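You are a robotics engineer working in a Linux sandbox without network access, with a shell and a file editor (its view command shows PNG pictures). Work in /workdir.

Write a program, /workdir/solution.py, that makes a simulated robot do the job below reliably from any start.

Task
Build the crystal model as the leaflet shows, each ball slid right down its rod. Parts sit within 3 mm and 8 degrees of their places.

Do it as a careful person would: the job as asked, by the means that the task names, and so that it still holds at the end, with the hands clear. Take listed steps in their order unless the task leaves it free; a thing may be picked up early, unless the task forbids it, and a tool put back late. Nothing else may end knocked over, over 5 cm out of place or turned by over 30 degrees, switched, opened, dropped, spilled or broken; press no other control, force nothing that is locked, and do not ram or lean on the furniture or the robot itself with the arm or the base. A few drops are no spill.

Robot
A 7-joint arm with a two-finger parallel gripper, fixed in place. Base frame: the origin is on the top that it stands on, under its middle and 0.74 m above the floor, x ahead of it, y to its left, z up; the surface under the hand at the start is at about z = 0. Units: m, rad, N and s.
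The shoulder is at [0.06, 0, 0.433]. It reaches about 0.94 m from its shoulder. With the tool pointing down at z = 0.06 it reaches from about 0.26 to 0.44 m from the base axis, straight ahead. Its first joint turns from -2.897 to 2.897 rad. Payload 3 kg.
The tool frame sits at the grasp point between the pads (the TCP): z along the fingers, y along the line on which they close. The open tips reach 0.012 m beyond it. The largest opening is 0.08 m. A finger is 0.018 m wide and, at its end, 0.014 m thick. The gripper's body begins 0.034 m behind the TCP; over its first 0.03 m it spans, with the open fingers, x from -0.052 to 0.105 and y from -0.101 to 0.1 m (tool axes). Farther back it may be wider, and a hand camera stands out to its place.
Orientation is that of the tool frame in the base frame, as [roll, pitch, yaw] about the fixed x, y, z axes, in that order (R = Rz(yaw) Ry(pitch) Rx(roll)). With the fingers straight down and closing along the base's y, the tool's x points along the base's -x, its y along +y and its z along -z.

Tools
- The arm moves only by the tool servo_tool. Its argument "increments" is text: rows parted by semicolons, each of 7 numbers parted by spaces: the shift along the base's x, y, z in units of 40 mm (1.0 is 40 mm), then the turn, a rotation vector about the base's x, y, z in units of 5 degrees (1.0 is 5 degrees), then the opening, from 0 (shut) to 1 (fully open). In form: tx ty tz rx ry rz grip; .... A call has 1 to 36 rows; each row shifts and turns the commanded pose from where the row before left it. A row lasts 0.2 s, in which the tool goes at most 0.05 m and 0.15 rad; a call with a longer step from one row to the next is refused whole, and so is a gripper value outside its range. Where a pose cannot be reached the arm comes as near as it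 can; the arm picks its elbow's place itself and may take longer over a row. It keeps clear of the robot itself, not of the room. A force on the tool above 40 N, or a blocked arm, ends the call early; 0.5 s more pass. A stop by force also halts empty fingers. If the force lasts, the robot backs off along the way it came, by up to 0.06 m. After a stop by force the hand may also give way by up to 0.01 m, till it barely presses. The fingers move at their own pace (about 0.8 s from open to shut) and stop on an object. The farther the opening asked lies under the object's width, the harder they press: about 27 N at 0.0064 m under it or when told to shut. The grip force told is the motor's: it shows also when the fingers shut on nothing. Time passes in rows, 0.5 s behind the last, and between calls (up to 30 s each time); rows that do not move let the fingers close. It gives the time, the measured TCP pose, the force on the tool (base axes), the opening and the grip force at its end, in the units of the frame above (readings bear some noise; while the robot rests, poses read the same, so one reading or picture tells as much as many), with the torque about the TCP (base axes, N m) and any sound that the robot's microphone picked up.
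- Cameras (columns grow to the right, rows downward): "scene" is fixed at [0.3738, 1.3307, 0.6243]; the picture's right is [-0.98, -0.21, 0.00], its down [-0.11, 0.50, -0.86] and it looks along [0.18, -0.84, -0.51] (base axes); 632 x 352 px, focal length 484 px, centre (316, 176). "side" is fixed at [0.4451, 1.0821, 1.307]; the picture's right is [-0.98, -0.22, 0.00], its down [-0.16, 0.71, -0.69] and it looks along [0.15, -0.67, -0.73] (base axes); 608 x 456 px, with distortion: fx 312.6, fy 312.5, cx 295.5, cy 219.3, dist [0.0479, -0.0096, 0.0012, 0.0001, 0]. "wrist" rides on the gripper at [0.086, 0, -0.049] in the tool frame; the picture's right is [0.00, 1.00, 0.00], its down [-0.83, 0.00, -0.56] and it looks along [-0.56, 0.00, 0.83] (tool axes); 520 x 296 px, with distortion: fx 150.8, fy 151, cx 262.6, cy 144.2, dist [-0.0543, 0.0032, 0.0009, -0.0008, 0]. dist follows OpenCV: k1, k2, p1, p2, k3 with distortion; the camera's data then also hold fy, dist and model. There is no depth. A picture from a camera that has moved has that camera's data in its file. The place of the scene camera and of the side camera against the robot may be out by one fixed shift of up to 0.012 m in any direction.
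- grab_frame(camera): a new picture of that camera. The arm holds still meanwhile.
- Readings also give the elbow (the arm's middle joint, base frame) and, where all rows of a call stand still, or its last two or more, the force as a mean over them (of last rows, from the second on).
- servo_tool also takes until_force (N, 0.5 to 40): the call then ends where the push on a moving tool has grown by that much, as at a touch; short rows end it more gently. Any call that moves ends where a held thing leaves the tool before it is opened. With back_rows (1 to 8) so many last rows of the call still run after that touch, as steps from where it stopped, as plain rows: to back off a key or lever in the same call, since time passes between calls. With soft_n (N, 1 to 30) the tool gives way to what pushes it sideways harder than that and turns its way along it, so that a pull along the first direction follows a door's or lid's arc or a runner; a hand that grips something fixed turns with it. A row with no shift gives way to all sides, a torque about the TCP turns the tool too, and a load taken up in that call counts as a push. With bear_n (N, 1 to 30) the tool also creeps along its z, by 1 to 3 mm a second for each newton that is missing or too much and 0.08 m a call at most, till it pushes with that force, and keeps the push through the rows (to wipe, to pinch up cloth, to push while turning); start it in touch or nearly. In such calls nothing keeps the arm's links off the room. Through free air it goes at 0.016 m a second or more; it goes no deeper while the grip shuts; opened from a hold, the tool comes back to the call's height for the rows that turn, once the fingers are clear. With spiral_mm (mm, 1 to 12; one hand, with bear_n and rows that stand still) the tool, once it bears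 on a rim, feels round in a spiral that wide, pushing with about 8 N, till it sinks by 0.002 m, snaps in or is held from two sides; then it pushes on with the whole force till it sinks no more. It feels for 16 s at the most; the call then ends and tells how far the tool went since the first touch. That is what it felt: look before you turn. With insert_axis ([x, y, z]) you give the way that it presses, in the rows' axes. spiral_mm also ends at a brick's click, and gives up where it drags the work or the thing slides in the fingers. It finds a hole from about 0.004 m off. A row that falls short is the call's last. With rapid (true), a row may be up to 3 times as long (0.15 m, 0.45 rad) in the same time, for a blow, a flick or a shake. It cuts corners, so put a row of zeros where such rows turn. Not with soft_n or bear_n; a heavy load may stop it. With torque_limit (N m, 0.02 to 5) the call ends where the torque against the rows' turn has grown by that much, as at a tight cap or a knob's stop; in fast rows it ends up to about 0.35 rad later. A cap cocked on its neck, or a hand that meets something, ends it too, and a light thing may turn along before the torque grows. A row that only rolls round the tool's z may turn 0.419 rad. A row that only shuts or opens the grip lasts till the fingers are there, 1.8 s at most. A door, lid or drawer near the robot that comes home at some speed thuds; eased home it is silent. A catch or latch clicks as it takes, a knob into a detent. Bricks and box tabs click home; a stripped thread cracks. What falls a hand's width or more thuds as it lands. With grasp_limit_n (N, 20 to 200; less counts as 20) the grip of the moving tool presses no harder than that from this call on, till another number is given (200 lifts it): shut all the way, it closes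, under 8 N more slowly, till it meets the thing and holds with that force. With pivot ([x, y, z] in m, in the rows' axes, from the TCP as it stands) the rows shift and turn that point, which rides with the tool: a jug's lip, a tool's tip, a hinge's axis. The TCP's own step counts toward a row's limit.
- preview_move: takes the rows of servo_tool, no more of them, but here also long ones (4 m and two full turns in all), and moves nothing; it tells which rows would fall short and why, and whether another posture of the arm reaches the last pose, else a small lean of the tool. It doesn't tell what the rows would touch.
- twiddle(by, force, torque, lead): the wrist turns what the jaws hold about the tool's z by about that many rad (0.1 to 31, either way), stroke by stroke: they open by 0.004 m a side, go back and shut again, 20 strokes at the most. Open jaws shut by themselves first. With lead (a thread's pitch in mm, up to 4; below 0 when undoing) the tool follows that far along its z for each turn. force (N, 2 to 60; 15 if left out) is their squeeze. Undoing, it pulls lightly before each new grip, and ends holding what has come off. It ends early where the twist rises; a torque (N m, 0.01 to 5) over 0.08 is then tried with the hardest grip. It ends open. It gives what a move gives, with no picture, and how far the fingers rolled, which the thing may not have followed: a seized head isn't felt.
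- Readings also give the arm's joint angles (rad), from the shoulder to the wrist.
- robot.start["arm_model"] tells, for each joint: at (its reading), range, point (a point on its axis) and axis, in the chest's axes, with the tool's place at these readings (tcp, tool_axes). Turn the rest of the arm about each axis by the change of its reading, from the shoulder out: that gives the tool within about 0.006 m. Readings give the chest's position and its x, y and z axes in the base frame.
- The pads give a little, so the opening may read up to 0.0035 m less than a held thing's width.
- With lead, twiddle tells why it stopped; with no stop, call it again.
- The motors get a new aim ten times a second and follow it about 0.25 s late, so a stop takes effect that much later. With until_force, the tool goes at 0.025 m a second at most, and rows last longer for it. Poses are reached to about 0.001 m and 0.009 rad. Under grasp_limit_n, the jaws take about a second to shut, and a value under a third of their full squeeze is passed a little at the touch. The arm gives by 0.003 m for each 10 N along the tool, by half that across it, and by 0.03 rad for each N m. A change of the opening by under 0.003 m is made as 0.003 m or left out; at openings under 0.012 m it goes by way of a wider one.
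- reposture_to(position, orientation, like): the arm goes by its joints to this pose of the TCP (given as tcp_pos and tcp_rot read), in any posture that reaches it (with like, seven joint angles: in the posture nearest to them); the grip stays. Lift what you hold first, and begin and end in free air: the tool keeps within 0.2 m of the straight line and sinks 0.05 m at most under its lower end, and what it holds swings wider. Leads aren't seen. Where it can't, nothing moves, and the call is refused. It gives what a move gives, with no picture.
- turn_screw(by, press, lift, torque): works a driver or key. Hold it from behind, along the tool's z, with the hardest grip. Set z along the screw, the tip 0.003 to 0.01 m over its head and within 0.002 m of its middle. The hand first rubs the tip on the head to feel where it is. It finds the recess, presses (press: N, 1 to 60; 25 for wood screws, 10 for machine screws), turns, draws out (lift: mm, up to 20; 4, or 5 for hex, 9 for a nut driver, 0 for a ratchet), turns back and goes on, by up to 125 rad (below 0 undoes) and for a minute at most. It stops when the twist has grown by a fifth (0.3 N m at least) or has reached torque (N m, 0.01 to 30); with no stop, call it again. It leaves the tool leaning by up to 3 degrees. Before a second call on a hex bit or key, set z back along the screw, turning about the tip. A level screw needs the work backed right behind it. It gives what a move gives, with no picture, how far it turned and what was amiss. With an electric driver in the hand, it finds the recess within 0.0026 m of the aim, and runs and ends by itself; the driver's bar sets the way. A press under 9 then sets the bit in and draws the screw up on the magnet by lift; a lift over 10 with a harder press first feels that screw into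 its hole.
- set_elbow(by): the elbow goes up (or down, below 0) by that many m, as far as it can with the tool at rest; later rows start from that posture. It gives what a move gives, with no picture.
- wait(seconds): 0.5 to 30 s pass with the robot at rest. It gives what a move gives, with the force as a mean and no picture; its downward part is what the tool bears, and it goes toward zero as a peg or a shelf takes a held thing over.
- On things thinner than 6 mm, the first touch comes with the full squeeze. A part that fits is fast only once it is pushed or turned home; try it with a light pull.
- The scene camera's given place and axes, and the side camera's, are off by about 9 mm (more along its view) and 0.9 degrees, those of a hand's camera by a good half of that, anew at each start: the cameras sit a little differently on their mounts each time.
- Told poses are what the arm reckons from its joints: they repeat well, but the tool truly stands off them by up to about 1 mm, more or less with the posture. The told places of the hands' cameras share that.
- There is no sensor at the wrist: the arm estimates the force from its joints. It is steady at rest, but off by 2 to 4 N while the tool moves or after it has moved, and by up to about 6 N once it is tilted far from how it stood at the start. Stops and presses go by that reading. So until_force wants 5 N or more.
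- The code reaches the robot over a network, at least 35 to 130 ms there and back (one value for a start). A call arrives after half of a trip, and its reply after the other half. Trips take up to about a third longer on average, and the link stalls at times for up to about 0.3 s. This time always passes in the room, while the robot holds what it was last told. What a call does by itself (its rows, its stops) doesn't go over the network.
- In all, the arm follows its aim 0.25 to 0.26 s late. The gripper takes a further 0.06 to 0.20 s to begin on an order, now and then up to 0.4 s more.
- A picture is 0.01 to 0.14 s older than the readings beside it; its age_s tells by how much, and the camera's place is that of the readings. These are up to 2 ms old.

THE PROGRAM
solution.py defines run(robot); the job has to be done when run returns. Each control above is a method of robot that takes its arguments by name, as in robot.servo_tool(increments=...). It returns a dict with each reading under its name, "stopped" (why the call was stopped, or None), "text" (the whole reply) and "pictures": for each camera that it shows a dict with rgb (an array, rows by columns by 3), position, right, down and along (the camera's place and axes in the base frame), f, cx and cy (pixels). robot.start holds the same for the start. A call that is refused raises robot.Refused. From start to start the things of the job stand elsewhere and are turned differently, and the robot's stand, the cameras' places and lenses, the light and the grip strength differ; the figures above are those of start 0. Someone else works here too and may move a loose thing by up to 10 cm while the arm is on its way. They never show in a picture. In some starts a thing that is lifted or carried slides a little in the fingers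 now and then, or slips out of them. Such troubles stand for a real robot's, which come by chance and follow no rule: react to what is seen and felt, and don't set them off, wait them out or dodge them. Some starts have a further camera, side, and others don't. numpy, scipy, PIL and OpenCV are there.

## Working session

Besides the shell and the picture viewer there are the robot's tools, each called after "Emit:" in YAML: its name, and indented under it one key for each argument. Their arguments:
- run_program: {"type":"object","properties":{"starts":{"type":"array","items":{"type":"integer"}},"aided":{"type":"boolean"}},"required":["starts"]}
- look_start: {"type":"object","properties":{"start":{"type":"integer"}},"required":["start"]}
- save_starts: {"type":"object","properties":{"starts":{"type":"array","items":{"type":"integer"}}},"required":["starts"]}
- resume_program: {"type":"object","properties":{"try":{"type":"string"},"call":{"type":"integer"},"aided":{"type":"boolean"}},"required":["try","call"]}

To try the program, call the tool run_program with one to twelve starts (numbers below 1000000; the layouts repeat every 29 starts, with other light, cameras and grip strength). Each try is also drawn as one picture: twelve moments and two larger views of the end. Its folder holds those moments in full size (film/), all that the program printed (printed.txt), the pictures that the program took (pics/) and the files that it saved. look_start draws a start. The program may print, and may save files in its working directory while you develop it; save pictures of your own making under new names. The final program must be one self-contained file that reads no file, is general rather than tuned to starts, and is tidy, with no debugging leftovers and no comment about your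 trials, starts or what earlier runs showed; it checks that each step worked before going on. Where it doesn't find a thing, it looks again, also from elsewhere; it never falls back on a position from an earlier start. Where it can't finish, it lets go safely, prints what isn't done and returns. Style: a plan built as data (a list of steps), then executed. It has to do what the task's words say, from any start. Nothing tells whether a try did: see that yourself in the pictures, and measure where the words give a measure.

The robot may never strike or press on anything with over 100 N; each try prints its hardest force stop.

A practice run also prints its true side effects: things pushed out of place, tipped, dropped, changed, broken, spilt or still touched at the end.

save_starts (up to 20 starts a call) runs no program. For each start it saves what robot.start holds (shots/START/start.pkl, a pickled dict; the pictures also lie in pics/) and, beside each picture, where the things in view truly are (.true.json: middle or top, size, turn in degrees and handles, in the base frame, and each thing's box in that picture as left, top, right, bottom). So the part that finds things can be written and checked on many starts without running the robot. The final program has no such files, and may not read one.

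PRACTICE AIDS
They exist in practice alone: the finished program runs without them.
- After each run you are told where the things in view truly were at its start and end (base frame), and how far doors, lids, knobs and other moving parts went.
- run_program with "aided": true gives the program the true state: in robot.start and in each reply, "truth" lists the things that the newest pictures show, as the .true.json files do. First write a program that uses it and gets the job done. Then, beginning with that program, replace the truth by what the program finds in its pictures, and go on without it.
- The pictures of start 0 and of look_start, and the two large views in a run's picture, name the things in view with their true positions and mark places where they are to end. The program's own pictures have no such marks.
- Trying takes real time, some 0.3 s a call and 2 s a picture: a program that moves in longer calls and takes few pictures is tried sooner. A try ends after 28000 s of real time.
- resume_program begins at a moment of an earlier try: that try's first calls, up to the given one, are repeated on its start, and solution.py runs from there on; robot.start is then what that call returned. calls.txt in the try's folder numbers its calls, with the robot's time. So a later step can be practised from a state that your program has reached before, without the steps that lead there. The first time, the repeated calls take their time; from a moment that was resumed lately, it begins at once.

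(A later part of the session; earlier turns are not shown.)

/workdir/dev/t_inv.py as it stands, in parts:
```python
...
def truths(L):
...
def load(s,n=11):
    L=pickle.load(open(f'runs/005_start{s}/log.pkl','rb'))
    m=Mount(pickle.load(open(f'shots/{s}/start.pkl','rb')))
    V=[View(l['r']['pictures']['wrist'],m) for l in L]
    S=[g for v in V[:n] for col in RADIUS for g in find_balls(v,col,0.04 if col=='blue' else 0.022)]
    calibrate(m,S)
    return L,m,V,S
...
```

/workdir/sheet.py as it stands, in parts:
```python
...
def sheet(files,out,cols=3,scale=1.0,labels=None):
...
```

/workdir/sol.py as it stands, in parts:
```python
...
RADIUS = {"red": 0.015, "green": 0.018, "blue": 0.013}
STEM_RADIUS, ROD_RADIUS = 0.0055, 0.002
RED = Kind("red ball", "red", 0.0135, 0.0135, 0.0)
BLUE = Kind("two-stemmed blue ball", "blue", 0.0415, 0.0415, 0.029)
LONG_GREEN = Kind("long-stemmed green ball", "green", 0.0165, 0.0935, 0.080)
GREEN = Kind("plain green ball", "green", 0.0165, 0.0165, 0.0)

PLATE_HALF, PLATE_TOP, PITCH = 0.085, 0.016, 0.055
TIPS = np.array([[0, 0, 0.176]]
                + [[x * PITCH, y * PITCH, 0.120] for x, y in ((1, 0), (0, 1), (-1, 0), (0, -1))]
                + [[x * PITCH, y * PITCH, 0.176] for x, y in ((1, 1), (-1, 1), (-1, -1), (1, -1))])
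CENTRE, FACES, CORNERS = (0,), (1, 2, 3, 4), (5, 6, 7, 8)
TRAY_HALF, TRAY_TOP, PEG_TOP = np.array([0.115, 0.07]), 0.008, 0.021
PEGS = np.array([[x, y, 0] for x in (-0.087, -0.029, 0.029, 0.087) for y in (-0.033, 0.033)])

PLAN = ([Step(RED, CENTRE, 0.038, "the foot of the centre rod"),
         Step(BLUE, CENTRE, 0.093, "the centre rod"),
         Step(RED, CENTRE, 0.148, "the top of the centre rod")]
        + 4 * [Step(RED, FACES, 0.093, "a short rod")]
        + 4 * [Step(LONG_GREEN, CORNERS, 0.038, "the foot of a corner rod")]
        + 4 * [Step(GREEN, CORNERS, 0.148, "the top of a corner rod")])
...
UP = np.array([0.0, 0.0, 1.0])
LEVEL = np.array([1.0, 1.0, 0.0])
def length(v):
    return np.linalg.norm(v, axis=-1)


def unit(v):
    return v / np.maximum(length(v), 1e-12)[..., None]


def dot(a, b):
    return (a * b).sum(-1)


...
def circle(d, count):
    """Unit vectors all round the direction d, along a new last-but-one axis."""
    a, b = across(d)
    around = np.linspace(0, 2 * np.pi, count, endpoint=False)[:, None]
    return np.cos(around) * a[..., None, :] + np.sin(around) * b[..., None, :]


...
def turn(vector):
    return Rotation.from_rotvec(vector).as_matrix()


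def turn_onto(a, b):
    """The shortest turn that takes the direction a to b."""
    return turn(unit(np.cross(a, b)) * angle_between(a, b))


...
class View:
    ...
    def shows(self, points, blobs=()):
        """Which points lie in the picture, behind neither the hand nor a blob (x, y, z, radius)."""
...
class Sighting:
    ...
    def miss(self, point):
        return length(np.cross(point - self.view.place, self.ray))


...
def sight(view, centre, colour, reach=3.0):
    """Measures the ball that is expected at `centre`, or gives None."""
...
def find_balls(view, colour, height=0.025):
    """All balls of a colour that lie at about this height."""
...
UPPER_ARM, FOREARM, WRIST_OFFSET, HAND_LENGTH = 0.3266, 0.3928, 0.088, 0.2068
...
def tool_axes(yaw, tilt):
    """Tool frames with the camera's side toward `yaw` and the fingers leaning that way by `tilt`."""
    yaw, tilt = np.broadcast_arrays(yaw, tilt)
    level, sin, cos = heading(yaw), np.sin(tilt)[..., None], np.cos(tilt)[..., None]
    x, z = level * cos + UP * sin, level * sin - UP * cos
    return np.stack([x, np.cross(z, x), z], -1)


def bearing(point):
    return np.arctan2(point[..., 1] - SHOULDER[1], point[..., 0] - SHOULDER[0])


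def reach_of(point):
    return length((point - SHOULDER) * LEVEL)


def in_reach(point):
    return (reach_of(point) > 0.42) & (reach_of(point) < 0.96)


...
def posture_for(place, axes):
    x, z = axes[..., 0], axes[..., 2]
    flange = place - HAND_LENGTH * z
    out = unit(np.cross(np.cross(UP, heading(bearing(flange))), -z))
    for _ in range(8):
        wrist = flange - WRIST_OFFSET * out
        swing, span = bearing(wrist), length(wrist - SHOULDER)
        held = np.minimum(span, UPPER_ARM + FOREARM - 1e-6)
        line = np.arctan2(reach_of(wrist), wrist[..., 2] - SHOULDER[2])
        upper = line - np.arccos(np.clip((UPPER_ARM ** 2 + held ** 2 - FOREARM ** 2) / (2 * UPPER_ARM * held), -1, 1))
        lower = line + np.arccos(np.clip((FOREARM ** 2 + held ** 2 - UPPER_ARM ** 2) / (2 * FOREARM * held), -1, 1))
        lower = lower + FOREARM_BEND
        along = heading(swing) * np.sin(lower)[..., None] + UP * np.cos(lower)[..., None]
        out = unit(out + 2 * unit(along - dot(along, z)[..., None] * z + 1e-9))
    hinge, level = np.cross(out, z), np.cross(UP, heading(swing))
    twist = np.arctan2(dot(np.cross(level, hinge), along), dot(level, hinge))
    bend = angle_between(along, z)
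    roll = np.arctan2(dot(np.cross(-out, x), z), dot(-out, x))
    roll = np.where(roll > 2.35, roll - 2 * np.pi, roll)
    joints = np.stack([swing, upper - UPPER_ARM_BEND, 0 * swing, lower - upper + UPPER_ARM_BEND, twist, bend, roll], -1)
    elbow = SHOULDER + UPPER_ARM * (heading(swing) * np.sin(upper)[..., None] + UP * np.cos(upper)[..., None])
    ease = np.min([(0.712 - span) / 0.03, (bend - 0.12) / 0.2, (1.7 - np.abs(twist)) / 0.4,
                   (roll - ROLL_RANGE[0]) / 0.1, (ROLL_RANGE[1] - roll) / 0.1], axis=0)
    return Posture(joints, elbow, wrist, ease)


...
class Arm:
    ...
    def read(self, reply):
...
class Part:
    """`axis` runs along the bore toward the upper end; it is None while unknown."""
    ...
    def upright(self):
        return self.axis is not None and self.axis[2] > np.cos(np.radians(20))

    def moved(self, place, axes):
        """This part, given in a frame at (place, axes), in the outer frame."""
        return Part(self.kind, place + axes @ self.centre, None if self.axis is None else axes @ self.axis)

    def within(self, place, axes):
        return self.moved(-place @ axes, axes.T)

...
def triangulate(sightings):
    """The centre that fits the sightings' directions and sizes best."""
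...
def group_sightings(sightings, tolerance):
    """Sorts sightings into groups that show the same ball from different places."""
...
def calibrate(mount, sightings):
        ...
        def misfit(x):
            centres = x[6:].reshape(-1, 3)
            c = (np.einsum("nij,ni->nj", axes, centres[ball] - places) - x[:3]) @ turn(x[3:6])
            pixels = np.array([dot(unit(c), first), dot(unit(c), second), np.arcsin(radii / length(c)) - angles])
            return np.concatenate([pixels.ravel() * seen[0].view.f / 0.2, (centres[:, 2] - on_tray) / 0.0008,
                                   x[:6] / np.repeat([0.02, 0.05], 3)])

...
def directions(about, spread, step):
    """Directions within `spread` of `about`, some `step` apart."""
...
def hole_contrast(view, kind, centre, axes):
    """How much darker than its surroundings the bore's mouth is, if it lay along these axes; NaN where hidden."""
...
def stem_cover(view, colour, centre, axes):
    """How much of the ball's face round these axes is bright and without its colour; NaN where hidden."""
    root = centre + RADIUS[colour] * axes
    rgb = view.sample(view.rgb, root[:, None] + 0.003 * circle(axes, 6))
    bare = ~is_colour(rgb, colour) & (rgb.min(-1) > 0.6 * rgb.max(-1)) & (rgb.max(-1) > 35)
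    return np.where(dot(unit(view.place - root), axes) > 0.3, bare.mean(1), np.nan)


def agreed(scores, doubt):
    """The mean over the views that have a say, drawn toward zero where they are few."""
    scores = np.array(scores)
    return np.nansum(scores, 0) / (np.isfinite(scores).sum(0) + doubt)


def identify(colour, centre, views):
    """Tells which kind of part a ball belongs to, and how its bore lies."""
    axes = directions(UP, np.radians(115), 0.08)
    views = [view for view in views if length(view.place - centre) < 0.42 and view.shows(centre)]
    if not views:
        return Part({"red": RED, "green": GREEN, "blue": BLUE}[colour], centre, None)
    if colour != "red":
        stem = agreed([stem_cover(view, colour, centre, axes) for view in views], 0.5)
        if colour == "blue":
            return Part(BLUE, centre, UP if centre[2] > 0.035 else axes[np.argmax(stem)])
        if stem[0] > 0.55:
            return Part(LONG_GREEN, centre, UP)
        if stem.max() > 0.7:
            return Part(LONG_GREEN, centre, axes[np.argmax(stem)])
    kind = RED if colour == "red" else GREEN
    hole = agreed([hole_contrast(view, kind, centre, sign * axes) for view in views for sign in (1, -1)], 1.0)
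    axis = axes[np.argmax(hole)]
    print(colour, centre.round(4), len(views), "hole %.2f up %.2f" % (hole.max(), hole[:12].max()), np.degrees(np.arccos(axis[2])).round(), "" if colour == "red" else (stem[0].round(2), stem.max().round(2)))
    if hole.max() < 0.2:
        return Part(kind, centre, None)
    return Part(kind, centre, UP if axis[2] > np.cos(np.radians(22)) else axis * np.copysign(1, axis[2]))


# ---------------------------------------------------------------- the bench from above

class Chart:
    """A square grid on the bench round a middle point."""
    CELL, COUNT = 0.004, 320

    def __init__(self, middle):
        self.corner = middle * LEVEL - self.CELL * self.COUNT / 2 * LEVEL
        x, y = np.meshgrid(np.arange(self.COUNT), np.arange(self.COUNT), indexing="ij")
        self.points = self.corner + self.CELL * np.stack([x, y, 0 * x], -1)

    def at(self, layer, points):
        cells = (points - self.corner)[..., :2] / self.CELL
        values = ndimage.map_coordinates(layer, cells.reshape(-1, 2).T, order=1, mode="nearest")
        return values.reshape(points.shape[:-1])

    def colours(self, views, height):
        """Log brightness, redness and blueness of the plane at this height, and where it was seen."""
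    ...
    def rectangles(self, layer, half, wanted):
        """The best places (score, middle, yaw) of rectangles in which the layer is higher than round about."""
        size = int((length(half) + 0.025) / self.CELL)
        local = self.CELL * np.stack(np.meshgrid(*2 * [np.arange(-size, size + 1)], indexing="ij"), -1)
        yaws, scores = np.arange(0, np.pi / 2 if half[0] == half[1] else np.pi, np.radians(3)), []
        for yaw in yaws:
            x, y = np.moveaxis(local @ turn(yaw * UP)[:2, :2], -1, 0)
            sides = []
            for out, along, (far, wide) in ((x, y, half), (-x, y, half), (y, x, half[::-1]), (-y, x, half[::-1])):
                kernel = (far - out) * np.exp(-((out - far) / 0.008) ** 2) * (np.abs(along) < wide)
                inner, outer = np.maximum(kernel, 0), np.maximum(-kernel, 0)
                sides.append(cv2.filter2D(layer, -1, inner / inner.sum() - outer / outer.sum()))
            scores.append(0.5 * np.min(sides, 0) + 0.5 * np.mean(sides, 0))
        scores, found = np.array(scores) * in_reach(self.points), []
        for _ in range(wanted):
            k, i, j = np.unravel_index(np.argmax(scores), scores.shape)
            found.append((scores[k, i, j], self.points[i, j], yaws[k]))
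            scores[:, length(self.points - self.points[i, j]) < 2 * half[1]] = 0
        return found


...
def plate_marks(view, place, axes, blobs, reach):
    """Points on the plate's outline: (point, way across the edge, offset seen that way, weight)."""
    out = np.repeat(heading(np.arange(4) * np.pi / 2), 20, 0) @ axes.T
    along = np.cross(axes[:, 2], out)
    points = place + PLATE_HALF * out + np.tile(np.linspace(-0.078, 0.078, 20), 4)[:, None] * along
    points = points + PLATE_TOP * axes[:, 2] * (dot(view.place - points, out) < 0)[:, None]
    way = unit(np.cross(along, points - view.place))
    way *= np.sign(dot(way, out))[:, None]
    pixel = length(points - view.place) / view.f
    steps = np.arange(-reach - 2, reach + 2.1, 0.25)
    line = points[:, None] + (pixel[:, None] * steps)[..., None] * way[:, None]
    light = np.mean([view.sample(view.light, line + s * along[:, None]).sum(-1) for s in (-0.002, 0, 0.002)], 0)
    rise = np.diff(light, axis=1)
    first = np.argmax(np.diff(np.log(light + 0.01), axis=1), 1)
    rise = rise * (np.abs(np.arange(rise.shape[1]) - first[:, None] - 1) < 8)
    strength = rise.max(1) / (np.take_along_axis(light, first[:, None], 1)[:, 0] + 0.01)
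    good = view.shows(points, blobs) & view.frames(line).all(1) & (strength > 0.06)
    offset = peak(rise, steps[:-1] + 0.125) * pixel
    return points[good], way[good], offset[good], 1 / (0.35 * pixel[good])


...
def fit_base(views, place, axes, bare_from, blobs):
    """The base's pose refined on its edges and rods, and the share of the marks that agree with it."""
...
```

```bash
cd /workdir
python - <<'E'
import re
def sub(f,a,b):
    s=open('/workdir/src/'+f).read(); assert a in s,(f,a); open('/workdir/src/'+f,'w').write(s.replace(a,b))
sub('a_head.py','PLATE_HALF, PLATE_TOP, PITCH = 0.085, 0.016, 0.055','PLATE_HALF, PLATE_FOOT, PLATE_TOP, PITCH = 0.085, 0.005, 0.020, 0.055')
sub('a_head.py','0.0055, 0.002\n','0.0055, 0.0023\n')
sub('a_head.py','for y in (-0.033, 0.033)','for y in (-0.025, 0.041)')
sub('a_head.py','CENTRE, FACES, CORNERS =','COLLARS = np.array([0.026] + 4 * [0.081] + 4 * [0.022])\nCENTRE, FACES, CORNERS =')
sub('f_base.py','points + PLATE_TOP * axes[:, 2] * (dot(view.place - points, out) < 0)[:, None]','points + axes[:, 2] * np.where(dot(view.place - points, out) < 0, PLATE_TOP, PLATE_FOOT)[:, None]')
sub('f_base.py','np.array(scores) * in_reach(self.points), []','np.array(scores) * (np.abs(reach_of(self.points) - 0.69) < 0.18), []')
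sub('c_kin.py','(0.712 - span) / 0.03, (bend - 0.12) / 0.2','(0.718 - span) / 0.018, (bend - 0.1) / 0.15')
sub('e_parts.py','np.arcsin(radii / length(c)) - angles','radii / length(c) - np.sin(angles)')
s=open('/workdir/src/e_parts.py').read()
s=s[:s.index('def agreed(')]+'''def identify(colour, centre, views):
    """Tells which kind of part a ball belongs to, and how its bore lies."""
    axes = directions(UP, np.radians(115), 0.08)
    views = sorted((view for view in views if view.shows(centre)), key=lambda view: length(view.place - centre))[:6]
    kind = {"red": RED, "green": GREEN, "blue": BLUE}[colour]
    if kind is BLUE and centre[2] > 0.035:
        return Part(BLUE, centre, UP)
    if not views:
        return Part(kind, centre, None)
    if kind is not RED:
        cover = np.array([stem_cover(view, colour, centre, axes) for view in views])
        count = np.isfinite(cover).sum(0)
        stem = (np.nansum(cover, 0) / (count + 0.5) + 2 * np.nan_to_num(np.fmin.reduce(cover))) / 3
        note("   stem", centre, len(views), stem[0], stem.max())  # DBG
        if kind is GREEN and stem[0] > 0.45:
            return Part(LONG_GREEN, centre, UP)
        if kind is BLUE or stem.max() > 0.75:
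            return Part(BLUE if kind is BLUE else LONG_GREEN, centre, axes[np.argmax(stem)])
    contrast = np.array([hole_contrast(view, kind, centre, sign * axes) for view in views for sign in (1, -1)])
    hole = np.nansum(contrast, 0) / (np.isfinite(contrast).sum(0) + 1)
    axis = axes[np.argmax(hole)]
    note("   hole", colour, centre, len(views), hole.max(), hole[:12].max(), np.degrees(np.arccos(axis[2])))  # DBG
    if hole.max() < 0.2:
        return Part(kind, centre, None)
    return Part(kind, centre, UP if axis[2] > np.cos(np.radians(22)) else axis * np.copysign(1, axis[2]))


def examine(view, held):
    """Measures anew a part that is in the hand (tool frame); None where its ball isn't seen."""
    kind = held.kind
    pivots = (0, 0.15, -0.15, 0.3, -0.3, 0.5, -0.5, 0.7, -0.7, 0.9, -0.9) if kind.stemmed else (0,)
    for pivot in pivots:
        guess = held.moved(np.zeros(3), turn([0, pivot, 0])).moved(view.tool_place, view.tool_axes)
        for reach in (3.0, 8.0):
            seen = sight(view, guess.centre, kind.colour, reach)
            if seen and length(seen.centre - guess.centre) < 0.016:
                axis = None if guess.axis is None else bore_axis(view, kind, seen.centre, guess.axis)
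                return Part(kind, seen.centre, axis).within(view.tool_place, view.tool_axes)
    return None


def bore_axis(view, kind, centre, about):
    """The direction, near `about`, in which a close view shows the bore's mouth; `about` where it shows none."""
    step = 0.001 / kind.above
    axes = directions(about, 0.3 if kind.stemmed else 0.8, step)
    contrast = np.nan_to_num(hole_contrast(view, kind, centre, axes))
    if contrast.max() < 0.25:
        note("   no mouth", contrast.max())  # DBG
        return about
    axes = directions(axes[np.argmax(contrast)], 3 * step, step / 4)
    contrast = np.nan_to_num(hole_contrast(view, kind, centre, axes))
    return unit(np.maximum(contrast - 0.6 * contrast.max(), 0) @ axes)
'''
open('/workdir/src/e_parts.py','w').write(s)
E
cat > src/a_idbg.py <<'E'
def note(*a):  # DBG
    with np.printoptions(precision=4, suppress=True, linewidth=200, legacy="1.25"):  # DBG
        text = " ".join("%.3f" % v if isinstance(v, (float, np.floating)) else str(v) for v in a)  # DBG
    with open("notes.txt", "a") as f:  # DBG
        f.write(text + "\n")  # DBG
E
cat > src/g_scene.py <<'E'


# ---------------------------------------------------------------- what is on the bench

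def columns(blobs, depths=(0.0, 0.025, 0.05)):
    """Spheres drawn out downward, as a hand that comes from above meets them."""
    return np.concatenate([blobs - [0, 0, depth, 0] for depth in depths])


class Scene:
    """The loose parts, the base with what is on its rods, and the heights that the arm has to stay over."""

    def __init__(self):
        self.parts, self.trays = [], []
        self.stacks = [[] for _ in TIPS]
        self.base_place, self.base_axes = None, None
        self.chart = self.relief = self.room = None

    def on_rod(self, rod, step):
        return Part(step.kind, TIPS[rod] * LEVEL + step.height * UP, UP).moved(self.base_place, self.base_axes)

    def tip(self, rod):
        return self.base_place + self.base_axes @ TIPS[rod]

    def part_blobs(self, without=None):
        parts = [part for part in self.parts if part is not without]
        parts += [self.on_rod(rod, step) for rod, stack in enumerate(self.stacks) for step in stack]
        return np.concatenate([part.blobs() for part in parts] + [np.zeros((0, 4))])

    def obstacles(self, without=None, rod=None):
        """Spheres for all that stands on the bench, but for one part or one rod."""
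        rods = [[*(self.tip(k) - depth * UP), ROD_RADIUS] for k in range(len(TIPS)) if k != rod
                for depth in (0.002, 0.009, 0.018, 0.03, 0.045, 0.06, 0.08, 0.1, 0.125, 0.15)]
        pegs = [[*(peg + (PEG_TOP - 0.003) * UP), 0.003] for middle, axes in self.trays for peg in middle + PEGS @ axes.T
                if without is None or length((peg - without.centre) * LEVEL) > 0.012]
        return np.concatenate([columns(self.part_blobs(without), (0.0, 0.025)), np.array(rods + pegs)])

    def refit_base(self, views, held=None):
        """Refines the base's pose where it still stands about there."""
        bare_from = [stack[-1].height + stack[-1].kind.above if stack else low
                     for stack, low in zip(self.stacks, COLLARS)]
        blobs = [np.concatenate([self.part_blobs()] + ([held.moved(v.tool_place, v.tool_axes).blobs()] if held else []))
                 for v in views]
        place, axes, agreement = fit_base(views, self.base_place, self.base_axes, bare_from, blobs)
        note("   base", (place + axes @ TIPS[0] - self.tip(0)) * 1000, agreement)  # DBG
        if agreement > 0.6:
            self.base_place, self.base_axes = place, axes
        return agreement > 0.6

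    def map(self, views, sightings):
        """Finds everything anew from the pictures of a survey. False where the base isn't found."""
        groups = [(triangulate(group), group) for group in group_sightings(sightings, 0.006)]
        groups = [(centre, group) for centre, group in groups if 0.005 < centre[2] < 0.06]
        if self.chart is None:
            self.chart = Chart(np.median([centre for centre, _ in groups], 0))
        colours, seen = self.chart.colours(views, 0.01)
        if not self.find_base(views, colours):
            return False
        found = self.chart.rectangles(np.clip(colours[..., 1] - colours[..., 2], 0, 0.2), TRAY_HALF, 2)
        self.trays = [self.tray(middle, yaw, groups) for score, middle, yaw in found if score > 0.04]
        self.map_bench(colours, seen, [centre for centre, group in groups if len(group) > 2])
        self.parts = []
        for centre, group in groups:
            taken = [self.on_rod(rod, step) for rod, stack in enumerate(self.stacks) for step in stack] + self.parts
            if self.chart.at(self.relief, centre) < 0.03 and all(length(centre - p.centre) > 0.02 for p in taken):
                self.parts.append(identify(group[0].colour, centre, views))
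        return True

    def find_base(self, views, colours):
        _, place, yaw = self.chart.rectangles(-np.clip(colours[..., 0], -0.8, 0), np.full(2, PLATE_HALF), 1)[0]
        options = [turn((yaw + k * np.pi / 2) * UP) for k in range(4)]
        before = options[0] if self.base_axes is None else self.base_axes
        self.base_place, self.base_axes = place, max(options, key=lambda axes: axes[:, 0] @ before[:, 0])
        return self.refit_base(sorted(views, key=lambda view: length(view.place - place))[:5])

    @staticmethod
    def tray(middle, yaw, groups):
        """A tray's frame, the way round in which more balls sit on its pegs."""
        def seated(axes):
            return sum(length((middle + PEGS @ axes.T - centre) * LEVEL).min() < 0.008 for centre, _ in groups)

        return middle, max(turn(yaw * UP), turn((yaw + np.pi) * UP), key=seated)

    def map_bench(self, colours, seen, balls):
        """What doesn't look like the bench top, a tray or the base is taken to be tall."""
        def rectangle(middle, axes, half):
            return (np.abs(((points - middle) @ axes)[..., :2]) < half).all(-1)

        points, (bright, red, blue) = self.chart.points, np.moveaxis(colours, -1, 0)
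        bench = ndimage.binary_opening(seen & (red - blue < 0.05) & (np.abs(blue) < 0.06) & (bright > -0.6), iterations=2)
        plates = [(self.base_place, self.base_axes, PLATE_HALF, PLATE_TOP)]
        plates += [(middle, axes, TRAY_HALF, TRAY_TOP) for middle, axes in self.trays]
        relief = np.zeros(bench.shape)
        for middle, axes, half, top in plates:
            bench |= rectangle(middle, axes, half + 0.016)
            relief[rectangle(middle, axes, half + 0.004)] = top
        for centre in balls:
            bench |= length((points - centre) * LEVEL) < 0.022
        labels, _ = ndimage.label(bench)
        bench = ndimage.binary_fill_holes(labels == np.argmax(np.bincount(labels[bench])))
        off = ndimage.distance_transform_edt(~bench) * Chart.CELL
        leaflet = np.minimum(1.6 * off, 0.28) * (reach_of(points) < 0.53)
        self.relief = np.max([relief, np.clip(10 * (off - 0.014), 0, 0.165), leaflet], 0)
        self.room = ndimage.distance_transform_edt(bench & (relief == 0)) * Chart.CELL

    def unchanged(self, view, near):
        """Whether the balls round a point are seen where they were, with none added."""
        known = [part for part in self.parts if length((part.centre - near) * LEVEL) < 0.16]
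        for part in known:
            toward = part.centre + 1.2 * part.kind.radius * unit(view.place - part.centre)
            rim = toward + 0.7 * part.kind.radius * circle(unit(view.place - part.centre), 6)
            if view.shows(rim, self.part_blobs(part)).all():
                seen = sight(view, part.centre, part.kind.colour)
                if not seen or seen.miss(part.centre) > 0.004:
                    note("   gone", part.kind.name, part.centre, seen and seen.miss(part.centre))  # DBG
                    return False
        balls = self.part_blobs()[:, :3]
        for seen in find_balls(view, "red") + find_balls(view, "green") + find_balls(view, "blue", 0.046):
            if seen.support > 0.6 and length((seen.centre - near) * LEVEL) < 0.16:
                if self.chart.at(self.relief, seen.centre) < 0.03 and seen.miss(balls).min() > 0.008:
                    note("   new", seen.colour, seen.centre)  # DBG
                    return False
        return True
E
cat > src/h_plan.py <<'E'


# ---------------------------------------------------------------- choosing poses

YAWS = np.radians(np.arange(0, 360, 5))
PICK_TILTS = np.radians(np.arange(0, 41, 5))
TRAVEL_HEIGHT = 0.235
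COMFORT = 0.008
HOLD_DEPTH = 0.004


def hand_boxes(opening):
    """Rows of (x from, x to, |y| from, |y| to, z from, z to) in the tool frame; the first is a fingertip."""
    gap = opening / 2
    return np.array([[-0.009, 0.009, gap, gap + 0.015, -0.008, 0.012],
                     [-0.0105, 0.0105, gap, gap + 0.021, -0.022, -0.008],
                     [-0.0105, 0.0105, gap, gap + 0.0265, -0.036, -0.022],
                     [-0.022, 0.022, -0.101, 0.101, -0.05, -0.034],
                     [-0.027, 0.027, -0.105, 0.105, -0.07, -0.05],
                     [-0.032, 0.032, -0.105, 0.105, -0.127, -0.07],
                     [-0.052, -0.025, -0.018, 0.018, -0.085, -0.045],
                     [0.08, 0.108, -0.014, 0.014, -0.075, -0.045],
                     [0.03, 0.09, -0.008, 0.008, -0.11, -0.06],
                     [-0.045, 0.045, -0.095, 0.095, -0.16, -0.1]])


def margin(scene, places, axes, opening, obstacles):
    """How safely the hand can come down to these poses: 1 and more is comfortable, below 0 it touches."""
    shape, places, axes = places.shape[:-1], places.reshape(-1, 3), axes.reshape(-1, 3, 3)
    posture, boxes = posture_for(places, axes), hand_boxes(opening)
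    above = posture_for(places * LEVEL + np.maximum(places[:, 2:] + 0.06, TRAVEL_HEIGHT + 0.03) * UP, axes)
    arm = np.stack([places - 0.17 * axes[..., 2], places - HAND_LENGTH * axes[..., 2]]
                   + [posture.wrist + share * (posture.elbow - posture.wrist) for share in (0, 0.15, 0.35, 0.6)], 1)
    obstacles = obstacles[length((obstacles[:, :3] - places.mean(0)) * LEVEL) < 0.3 + np.ptp(places, axis=0).max()]
    local = ((obstacles[:, :3] - places[:, None]) @ axes).astype(np.float32)
    local[..., 1] = np.abs(local[..., 1])
    tall = obstacles[obstacles[:, 2] > 0.07]
    gaps = [(length(arm[:, :, None] - tall[:, :3]) - tall[:, 3] - 0.065).min((1, 2), initial=1.0)]
    for box in boxes.astype(np.float32):
        outside = np.maximum(box[::2] - local, local - box[1::2])
        gaps.append((length(np.maximum(outside, 0)) + np.minimum(outside.max(-1), 0) - obstacles[:, 3]).min(1))
    for k, box in enumerate(boxes):
        count = int((box[3] - box[2]) / 0.03) + 2
        corners = np.array([[x, sign * y, box[5]] for x in box[:2] for y in np.linspace(*box[2:4], count)
                            for sign in (1, -1)])
        points = places[:, None] + corners @ axes.transpose(0, 2, 1)
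        over = (points[..., 2] - scene.chart.at(scene.relief, points)).min(1)
        gaps.append(soften(over * (2.5 if k == 0 else 1)))
    underside = np.concatenate([0.046 * (circle(UP, 8) - UP), [-0.065 * UP]])
    points = arm[:, :, None] + underside
    gaps.append(soften((points[..., 2] - scene.chart.at(scene.relief, points)).min((1, 2))))
    ease = np.minimum(posture.ease, above.ease)
    return np.minimum(np.min(gaps, 0) / COMFORT, np.where(ease > 0, ease, 4 * ease - 1)).reshape(shape)


def soften(gap):
    """The relief is a cautious guess, so a shortfall under it counts for less than a sure touch."""
    return np.where(gap < -0.003, -0.003 + 0.05 * (gap + 0.003), gap)


def tool_place(part, axes):
    """Where the TCP has to be to take the part with these tool axes."""
    hold = part.centre + (part.kind.hold * part.axis if part.kind.stemmed else 0)
    return hold - (0.003 if part.kind.stemmed else HOLD_DEPTH) * axes[..., 2]


def opening_for(kind):
    return kind.width + (0.014 if kind.stemmed else 0.009)


def insertion(kind):
    """How far a part goes on its rod before the fingers let go."""
    return 0.026 if kind.stemmed else 0.0125


def pick_margins(scene, part, axes):
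    return margin(scene, tool_place(part, axes), axes, opening_for(part.kind), scene.obstacles(without=part))


def thread_margins(scene, kind, rod, held_mouth, axes):
    """Margins at the end of threading, for a part whose lower mouth is at `held_mouth` in the tool frame."""
    places = scene.tip(rod) - insertion(kind) * UP - (axes @ held_mouth[..., None])[..., 0]
    return margin(scene, places, axes, opening_for(kind), scene.obstacles(rod=rod))


def choose_pick(scene, parts, rods):
    """The upright part and tool axes that leave most room at the pick and at one of the rods: (margin, part, axes)."""
    kind, axes = parts[0].kind, tool_axes(YAWS[:, None], PICK_TILTS)
    mouths = (-kind.below * UP - tool_place(Part(kind, np.zeros(3), UP), axes))[..., None, :] @ axes
    at_rod = np.max([thread_margins(scene, kind, rod, mouths[..., 0, :], axes) for rod in rods], (0, 1))
    options = []
    for part in parts:
        room = np.minimum(pick_margins(scene, part, axes), at_rod)
        score = np.minimum(room, 1) + 0.1 * np.minimum(room, 3) - 0.3 * np.abs(PICK_TILTS - np.radians(15))
        best = np.unravel_index(np.argmax(score), score.shape)
        far = 4 * (reach_of(part.centre) - 0.7) * (rods == CENTRE and room[best] > 0.6)
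        options.append((score[best] + far, room[best], part, axes[best]))
    return max(options, key=lambda option: option[0])[1:]


def upright_axes(held, yaws):
    """Tool axes, turned about the vertical by `yaws`, with which the held part stands upright."""
    level = tool_axes(0.0, 0.0)
    return turn(yaws[:, None] * UP) @ turn_onto(level @ held.axis, UP) @ level


def choose_rod(scene, held, rods):
    """The rod and tool axes with most room and a good view of the base: (margin, rod, axes)."""
    axes, options = upright_axes(held, YAWS), []
    for rod in rods:
        room = thread_margins(scene, held.kind, rod, held.centre - held.kind.below * held.axis, axes)
        inward = unit((scene.tip(0) - scene.tip(rod)) * LEVEL)
        score = np.minimum(room, 1) + 0.1 * np.minimum(room, 2) + 0.08 * axes[..., 0] @ inward
        options.append((score.max(), room[np.argmax(score)], rod, axes[np.argmax(score)]))
    return max(options, key=lambda option: option[0])[1:]
E
cat > build.sh <<'E'
#!/bin/bash
# ./build.sh [extra.py | final]
cd /workdir; cat src/*.py > sol.py
if [ "$1" = final ]; then grep -v '# DBG$' sol.py > solution.py; else cp sol.py solution.py; if [ -n "$1" ]; then cat $1 >> solution.py; fi; fi
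E
./build.sh; cat > dev/t_scene.py <<'E'
import sys,pickle,time;sys.path.insert(0,'.');sys.path.insert(0,'dev')
import sol
from sol import *
from t_inv import load,truths
from sheet import sheet
sol.note=lambda *a:None
np.set_printoptions(precision=3,suppress=True,linewidth=160)
def yt(axes,p): return int(round((np.degrees(np.arctan2(axes[1,0],axes[0,0])-bearing(p))+180)%360-180)),int(round(np.degrees(np.arcsin(axes[2,0]))))
def dry(sc):
    out=[]
    for step in PLAN:
        rods=tuple(r for r in step.rods if step not in sc.stacks[r])
        P=[p for p in sc.parts if p.kind is step.kind]
        if not P: out.append('MISSING');continue
        for p in P: p.axis=UP
        room,part,axes=choose_pick(sc,P,rods)
        held=part.within(tool_place(part,axes),axes);sc.parts.remove(part)
        r2,rod,ax2=choose_rod(sc,held,rods);sc.stacks[rod].append(step)
        out.append('%s r%.2f %s %.1f>%d %.1f'%(step.kind.name[0],reach_of(part.centre),yt(axes,part.centre),room,yt(ax2,sc.tip(rod))[0],r2))
    return ' | '.join(out)
if __name__=='__main__':
 maps=[]
 for s in (0,2,13,24,9,23):
    L,m,V,S=load(s,8);T=truths(L);sc=Scene();t0=time.time()
    ok=sc.map(V[1:8],S);print(s,ok,len(sc.parts),len(sc.trays),'t %.1f'%(time.time()-t0))
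    for p in sc.parts:
        t=min(T,key=lambda t:length(t[1]-p.centre))
        if length(p.centre-t[1])>0.004 or t[0]!=p.kind.name or p.upright!=(t[2] in (0,180)): print('   BAD',t,p)
    im=cv2.applyColorMap(np.clip(np.sqrt(sc.relief/0.28)*255,0,255).astype(np.uint8),cv2.COLORMAP_JET)
    for b in sc.obstacles(): cv2.circle(im,tuple(np.round((b[:3]-sc.chart.corner)[1::-1]/0.004).astype(int)),int(b[3]/0.004),(255,255,255),-1)
    maps.append(im);t0=time.time();print('  ',dry(sc),'t %.1f'%(time.time()-t0))
 sheet(maps,'pics/b.png',cols=3,scale=1.5)
E
python dev/t_scene.py
```

```text
0 True 14 2 t 3.8
   BAD ('plain green ball', array([0.738, 0.352, 0.025]), 0, 129.0) Part(kind=Kind(name='long-stemmed green ball', colour='green', below=0.0165, above=0.0935, hold=0.08), centre=array([0.74 , 0.351, 0.025]), axis=array([0.51 , 0.829, 0.227]))
   BAD ('plain green ball', array([0.774, 0.307, 0.025]), 0, 129.0) Part(kind=Kind(name='long-stemmed green ball', colour='green', below=0.0165, above=0.0935, hold=0.08), centre=array([0.776, 0.306, 0.025]), axis=array([0.436, 0.861, 0.262]))
   BAD ('plain green ball', array([0.846, 0.216, 0.025]), 0, 129.0) Part(kind=Kind(name='long-stemmed green ball', colour='green', below=0.0165, above=0.0935, hold=0.08), centre=array([0.848, 0.214, 0.025]), axis=array([0.51 , 0.829, 0.227]))
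   BAD ('plain green ball', array([0.81 , 0.262, 0.025]), 0, 129.0) Part(kind=Kind(name='long-stemmed green ball', colour='green', below=0.0165, above=0.0935, hold=0.08), centre=array([0.812, 0.26 , 0.025]), axis=array([0.51 , 0.829, 0.227]))
   r r0.77 (-62, 15) 1.1>-40 2.1 | MISSING | r r0.75 (-52, 15) 1.0>-40 2.1 | r r0.68 (-54, 5) 0.9>-14 0.9 | r r0.74 (-3, 5) 0.9>174 0.9 | r r0.70 (-63, 0) 0.9>168 0.9 | r r0.73 (141, 10) 0.7>-22 0.7 | l r0.70 (-66, 15) 2.9>-111 3.6 | l r0.77 (-52, 15) 3.1>82 3.3 | l r0.72 (-57, 15) 3.1>-36 2.0 | l r0.78 (-38, 15) 2.8>132 2.0 | MISSING | MISSING | MISSING | MISSING t 8.3
2 True 15 2 t 3.3
   BAD ('plain green ball', array([ 0.756, -0.058,  0.025]), 0, 95.0) Part(kind=Kind(name='long-stemmed green ball', colour='green', below=0.0165, above=0.0935, hold=0.08), centre=array([ 0.756, -0.058,  0.024]), axis=array([0.968, 0.1  , 0.23 ]))
   BAD ('plain green ball', array([ 0.761, -0.116,  0.025]), 0, 95.0) Part(kind=Kind(name='long-stemmed green ball', colour='green', below=0.0165, above=0.0935, hold=0.08), centre=array([ 0.762, -0.116,  0.024]), axis=array([ 0.792,  0.611, -0.002]))
   BAD ('plain green ball', array([ 0.767, -0.174,  0.025]), 0, 95.0) Part(kind=Kind(name='long-stemmed green ball', colour='green', below=0.0165, above=0.0935, hold=0.08), centre=array([ 0.767, -0.174,  0.025]), axis=array([ 0.721,  0.684, -0.114]))
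   BAD ('plain green ball', array([ 0.772, -0.232,  0.025]), 0, 95.0) Part(kind=Kind(name='long-stemmed green ball', colour='green', below=0.0165, above=0.0935, hold=0.08), centre=array([ 0.773, -0.232,  0.025]), axis=array([0.916, 0.355, 0.187]))
   r r0.76 (-70, 10) 1.1>71 2.2 | t r0.73 (79, 15) 3.3>66 2.4 | r r0.79 (6, 15) 1.1>66 2.6 | r r0.64 (-26, 5) 0.9>121 0.9 | r r0.74 (102, 5) 0.9>-69 0.9 | r r0.73 (-30, 5) 0.9>-152 0.9 | r r0.81 (2, 15) 0.4>-86 0.5 | l r0.69 (75, 15) 3.1>-162 3.2 | l r0.75 (78, 15) 2.9>-76 3.2 | l r0.67 (76, 15) 3.1>117 3.6 | l r0.73 (79, 15) 3.2>64 2.2 | MISSING | MISSING | MISSING | MISSING t 10.1
13 True 15 2 t 3.4
   BAD ('plain green ball', array([0.664, 0.433, 0.025]), 0, 135.0) Part(kind=Kind(name='long-stemmed green ball', colour='green', below=0.0165, above=0.0935, hold=0.08), centre=array([0.665, 0.434, 0.025]), axis=array([0.397, 0.894, 0.206]))
   BAD ('plain green ball', array([0.746, 0.351, 0.025]), 0, 135.0) Part(kind=Kind(name='long-stemmed green ball', colour='green', below=0.0165, above=0.0935, hold=0.08), centre=array([0.747, 0.352, 0.025]), axis=array([-0.841, -0.51 ,  0.183]))
   BAD ('plain green ball', array([0.705, 0.392, 0.025]), 0, 135.0) Part(kind=Kind(name='long-stemmed green ball', colour='green', below=0.0165, above=0.0935, hold=0.08), centre=array([0.706, 0.393, 0.025]), axis=array([0.276, 0.943, 0.184]))
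   BAD ('plain green ball', array([0.829, 0.252, 0.017]), 101, -169.0) Part(kind=Kind(name='long-stemmed green ball', colour='green', below=0.0165, above=0.0935, hold=0.08), centre=array([0.83 , 0.252, 0.016]), axis=array([-0.907, -0.417,  0.058]))
   r r0.81 (3, 20) 0.9>-50 2.2 | t r0.73 (-66, 15) 3.2>-50 2.8 | r r0.78 (-55, 15) 1.0>-50 2.3 | r r0.76 (-70, 0) 0.9>-145 0.9 | r r0.68 (74, 5) 0.6>-139 0.9 | r r0.77 (34, 40) 0.6>85 0.6 | r r0.82 (-21, 20) -0.0>-76 -0.0 | l r0.73 (94, 15) 3.2>-61 3.1 | l r0.71 (75, 15) 3.2>130 3.7 | l r0.68 (-65, 15) 2.9>-149 2.9 | l r0.74 (-81, 15) 3.1>65 2.2 | MISSING | MISSING | MISSING | MISSING t 10.1
24 True 16 2 t 3.4
   BAD ('plain green ball', array([ 0.768, -0.07 ,  0.025]), 0, -148.0) Part(kind=Kind(name='long-stemmed green ball', colour='green', below=0.0165, above=0.0935, hold=0.08), centre=array([ 0.767, -0.07 ,  0.024]), axis=array([-0.865,  0.47 , -0.176]))
   BAD ('plain green ball', array([ 0.765, -0.264,  0.025]), 0, 90.0) Part(kind=Kind(name='long-stemmed green ball', colour='green', below=0.0165, above=0.0935, hold=0.08), centre=array([ 0.765, -0.264,  0.025]), axis=array([ 0.879,  0.471, -0.071]))
   BAD ('plain green ball', array([ 0.766, -0.148,  0.025]), 0, 90.0) Part(kind=Kind(name='long-stemmed green ball', colour='green', below=0.0165, above=0.0935, hold=0.08), centre=array([ 0.766, -0.148,  0.025]), axis=array([0.866, 0.5  , 0.019]))
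   BAD ('plain green ball', array([ 0.765, -0.206,  0.025]), 0, 90.0) Part(kind=Kind(name='long-stemmed green ball', colour='green', below=0.0165, above=0.0935, hold=0.08), centre=array([ 0.765, -0.206,  0.025]), axis=array([-0.946,  0.198,  0.256]))
   BAD ('long-stemmed green ball', array([ 0.699, -0.264,  0.025]), 0, 90.0) Part(kind=Kind(name='two-stemmed blue ball', colour='blue', below=0.0415, above=0.0415, hold=0.029), centre=array([ 0.554, -0.343,  0.035]), axis=array([0., 0., 1.]))
   r r0.76 (-70, 15) 1.1>67 2.4 | t r0.72 (79, 15) 3.3>67 2.3 | r r0.79 (-24, 15) 1.1>67 2.4 | r r0.70 (-22, 5) 0.8>-148 0.8 | r r0.75 (-30, 5) 0.8>127 0.8 | r r0.79 (39, 40) 0.6>92 0.7 | r r0.82 (-2, 15) 0.2>57 0.4 | l r0.71 (-114, 15) 3.3>-142 2.4 | l r0.65 (-107, 15) 3.2>-54 2.9 | l r0.72 (-108, 15) 3.0>137 2.9 | l r0.66 (-107, 15) 3.0>67 2.4 | MISSING | MISSING | MISSING | MISSING t 9.4
9 True 15 2 t 3.2
   BAD ('plain green ball', array([ 0.568, -0.536,  0.017]), 0, -166.0) Part(kind=Kind(name='long-stemmed green ball', colour='green', below=0.0165, above=0.0935, hold=0.08), centre=array([ 0.567, -0.535,  0.017]), axis=array([-0.153,  0.973, -0.173]))
   BAD ('plain green ball', array([ 0.476, -0.611,  0.025]), 0, 38.0) Part(kind=Kind(name='long-stemmed green ball', colour='green', below=0.0165, above=0.0935, hold=0.08), centre=array([ 0.474, -0.61 ,  0.025]), axis=array([-0.436,  0.891, -0.125]))
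   BAD ('plain green ball', array([ 0.385, -0.682,  0.025]), 0, 38.0) Part(kind=Kind(name='long-stemmed green ball', colour='green', below=0.0165, above=0.0935, hold=0.08), centre=array([ 0.383, -0.681,  0.026]), axis=array([-0.534,  0.812,  0.237]))
   BAD ('plain green ball', array([ 0.43 , -0.647,  0.025]), 0, 38.0) Part(kind=Kind(name='long-stemmed green ball', colour='green', below=0.0165, above=0.0935, hold=0.08), centre=array([ 0.428, -0.646,  0.025]), axis=array([-0.448,  0.887,  0.112]))
   BAD ('long-stemmed green ball', array([ 0.481, -0.523,  0.025]), 0, 38.0) Part(kind=Kind(name='long-stemmed green ball', colour='green', below=0.0165, above=0.0935, hold=0.08), centre=array([ 0.48 , -0.523,  0.025]), axis=array([-0.234,  0.962, -0.139]))
   r r0.72 (93, 0) 1.0>84 2.3 | t r0.74 (-71, 15) 3.2>69 2.4 | r r0.77 (-54, 10) 1.0>74 2.4 | r r0.80 (-29, 15) 0.6>-134 0.6 | r r0.78 (-65, 15) 0.6>-50 0.6 | r r0.83 (32, 40) 0.2>74 0.5 | r r0.80 (47, 30) -0.4>-22 -0.4 | l r0.67 (-119, 15) 3.1>-72 3.3 | l r0.67 (-69, 15) 3.0>120 2.6 | l r0.74 (-89, 15) 3.0>67 2.4 | l r0.68 (-69, 15) 3.0>-98 1.9 | MISSING | MISSING | MISSING | MISSING t 8.6
23 True 15 2 t 3.3
   BAD ('plain green ball', array([0.76 , 0.012, 0.025]), 0, 38.0) Part(kind=Kind(name='long-stemmed green ball', colour='green', below=0.0165, above=0.0935, hold=0.08), centre=array([0.76 , 0.011, 0.025]), axis=array([0.864, 0.476, 0.166]))
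   BAD ('plain green ball', array([ 0.763, -0.07 ,  0.025]), 0, 89.0) Part(kind=Kind(name='long-stemmed green ball', colour='green', below=0.0165, above=0.0935, hold=0.08), centre=array([ 0.763, -0.071,  0.025]), axis=array([0.877, 0.426, 0.222]))
   BAD ('plain green ball', array([ 0.762, -0.128,  0.025]), 0, 89.0) Part(kind=Kind(name='long-stemmed green ball', colour='green', below=0.0165, above=0.0935, hold=0.08), centre=array([ 0.762, -0.13 ,  0.025]), axis=array([0.845, 0.524, 0.11 ]))
   BAD ('plain green ball', array([ 0.761, -0.186,  0.025]), 0, 89.0) Part(kind=Kind(name='long-stemmed green ball', colour='green', below=0.0165, above=0.0935, hold=0.08), centre=array([ 0.761, -0.188,  0.025]), axis=array([-0.945,  0.039,  0.325]))
   r r0.78 (-58, 20) 0.8>54 2.1 | t r0.75 (-65, 15) 3.2>64 2.1 | r r0.81 (8, 20) 0.8>54 2.1 | r r0.72 (4, 5) 0.9>129 0.9 | r r0.78 (-64, 15) 0.5>-161 0.5 | r r0.83 (-33, 40) 0.4>94 0.5 | r r0.78 (9, 15) 0.2>-62 0.3 | l r0.70 (-106, 15) 3.4>-52 2.4 | l r0.64 (-119, 15) 3.1>139 3.8 | l r0.71 (-124, 15) 3.1>-141 3.8 | l r0.73 (75, 15) 3.0>64 2.3 | MISSING | MISSING | MISSING | MISSING t 8.5
```

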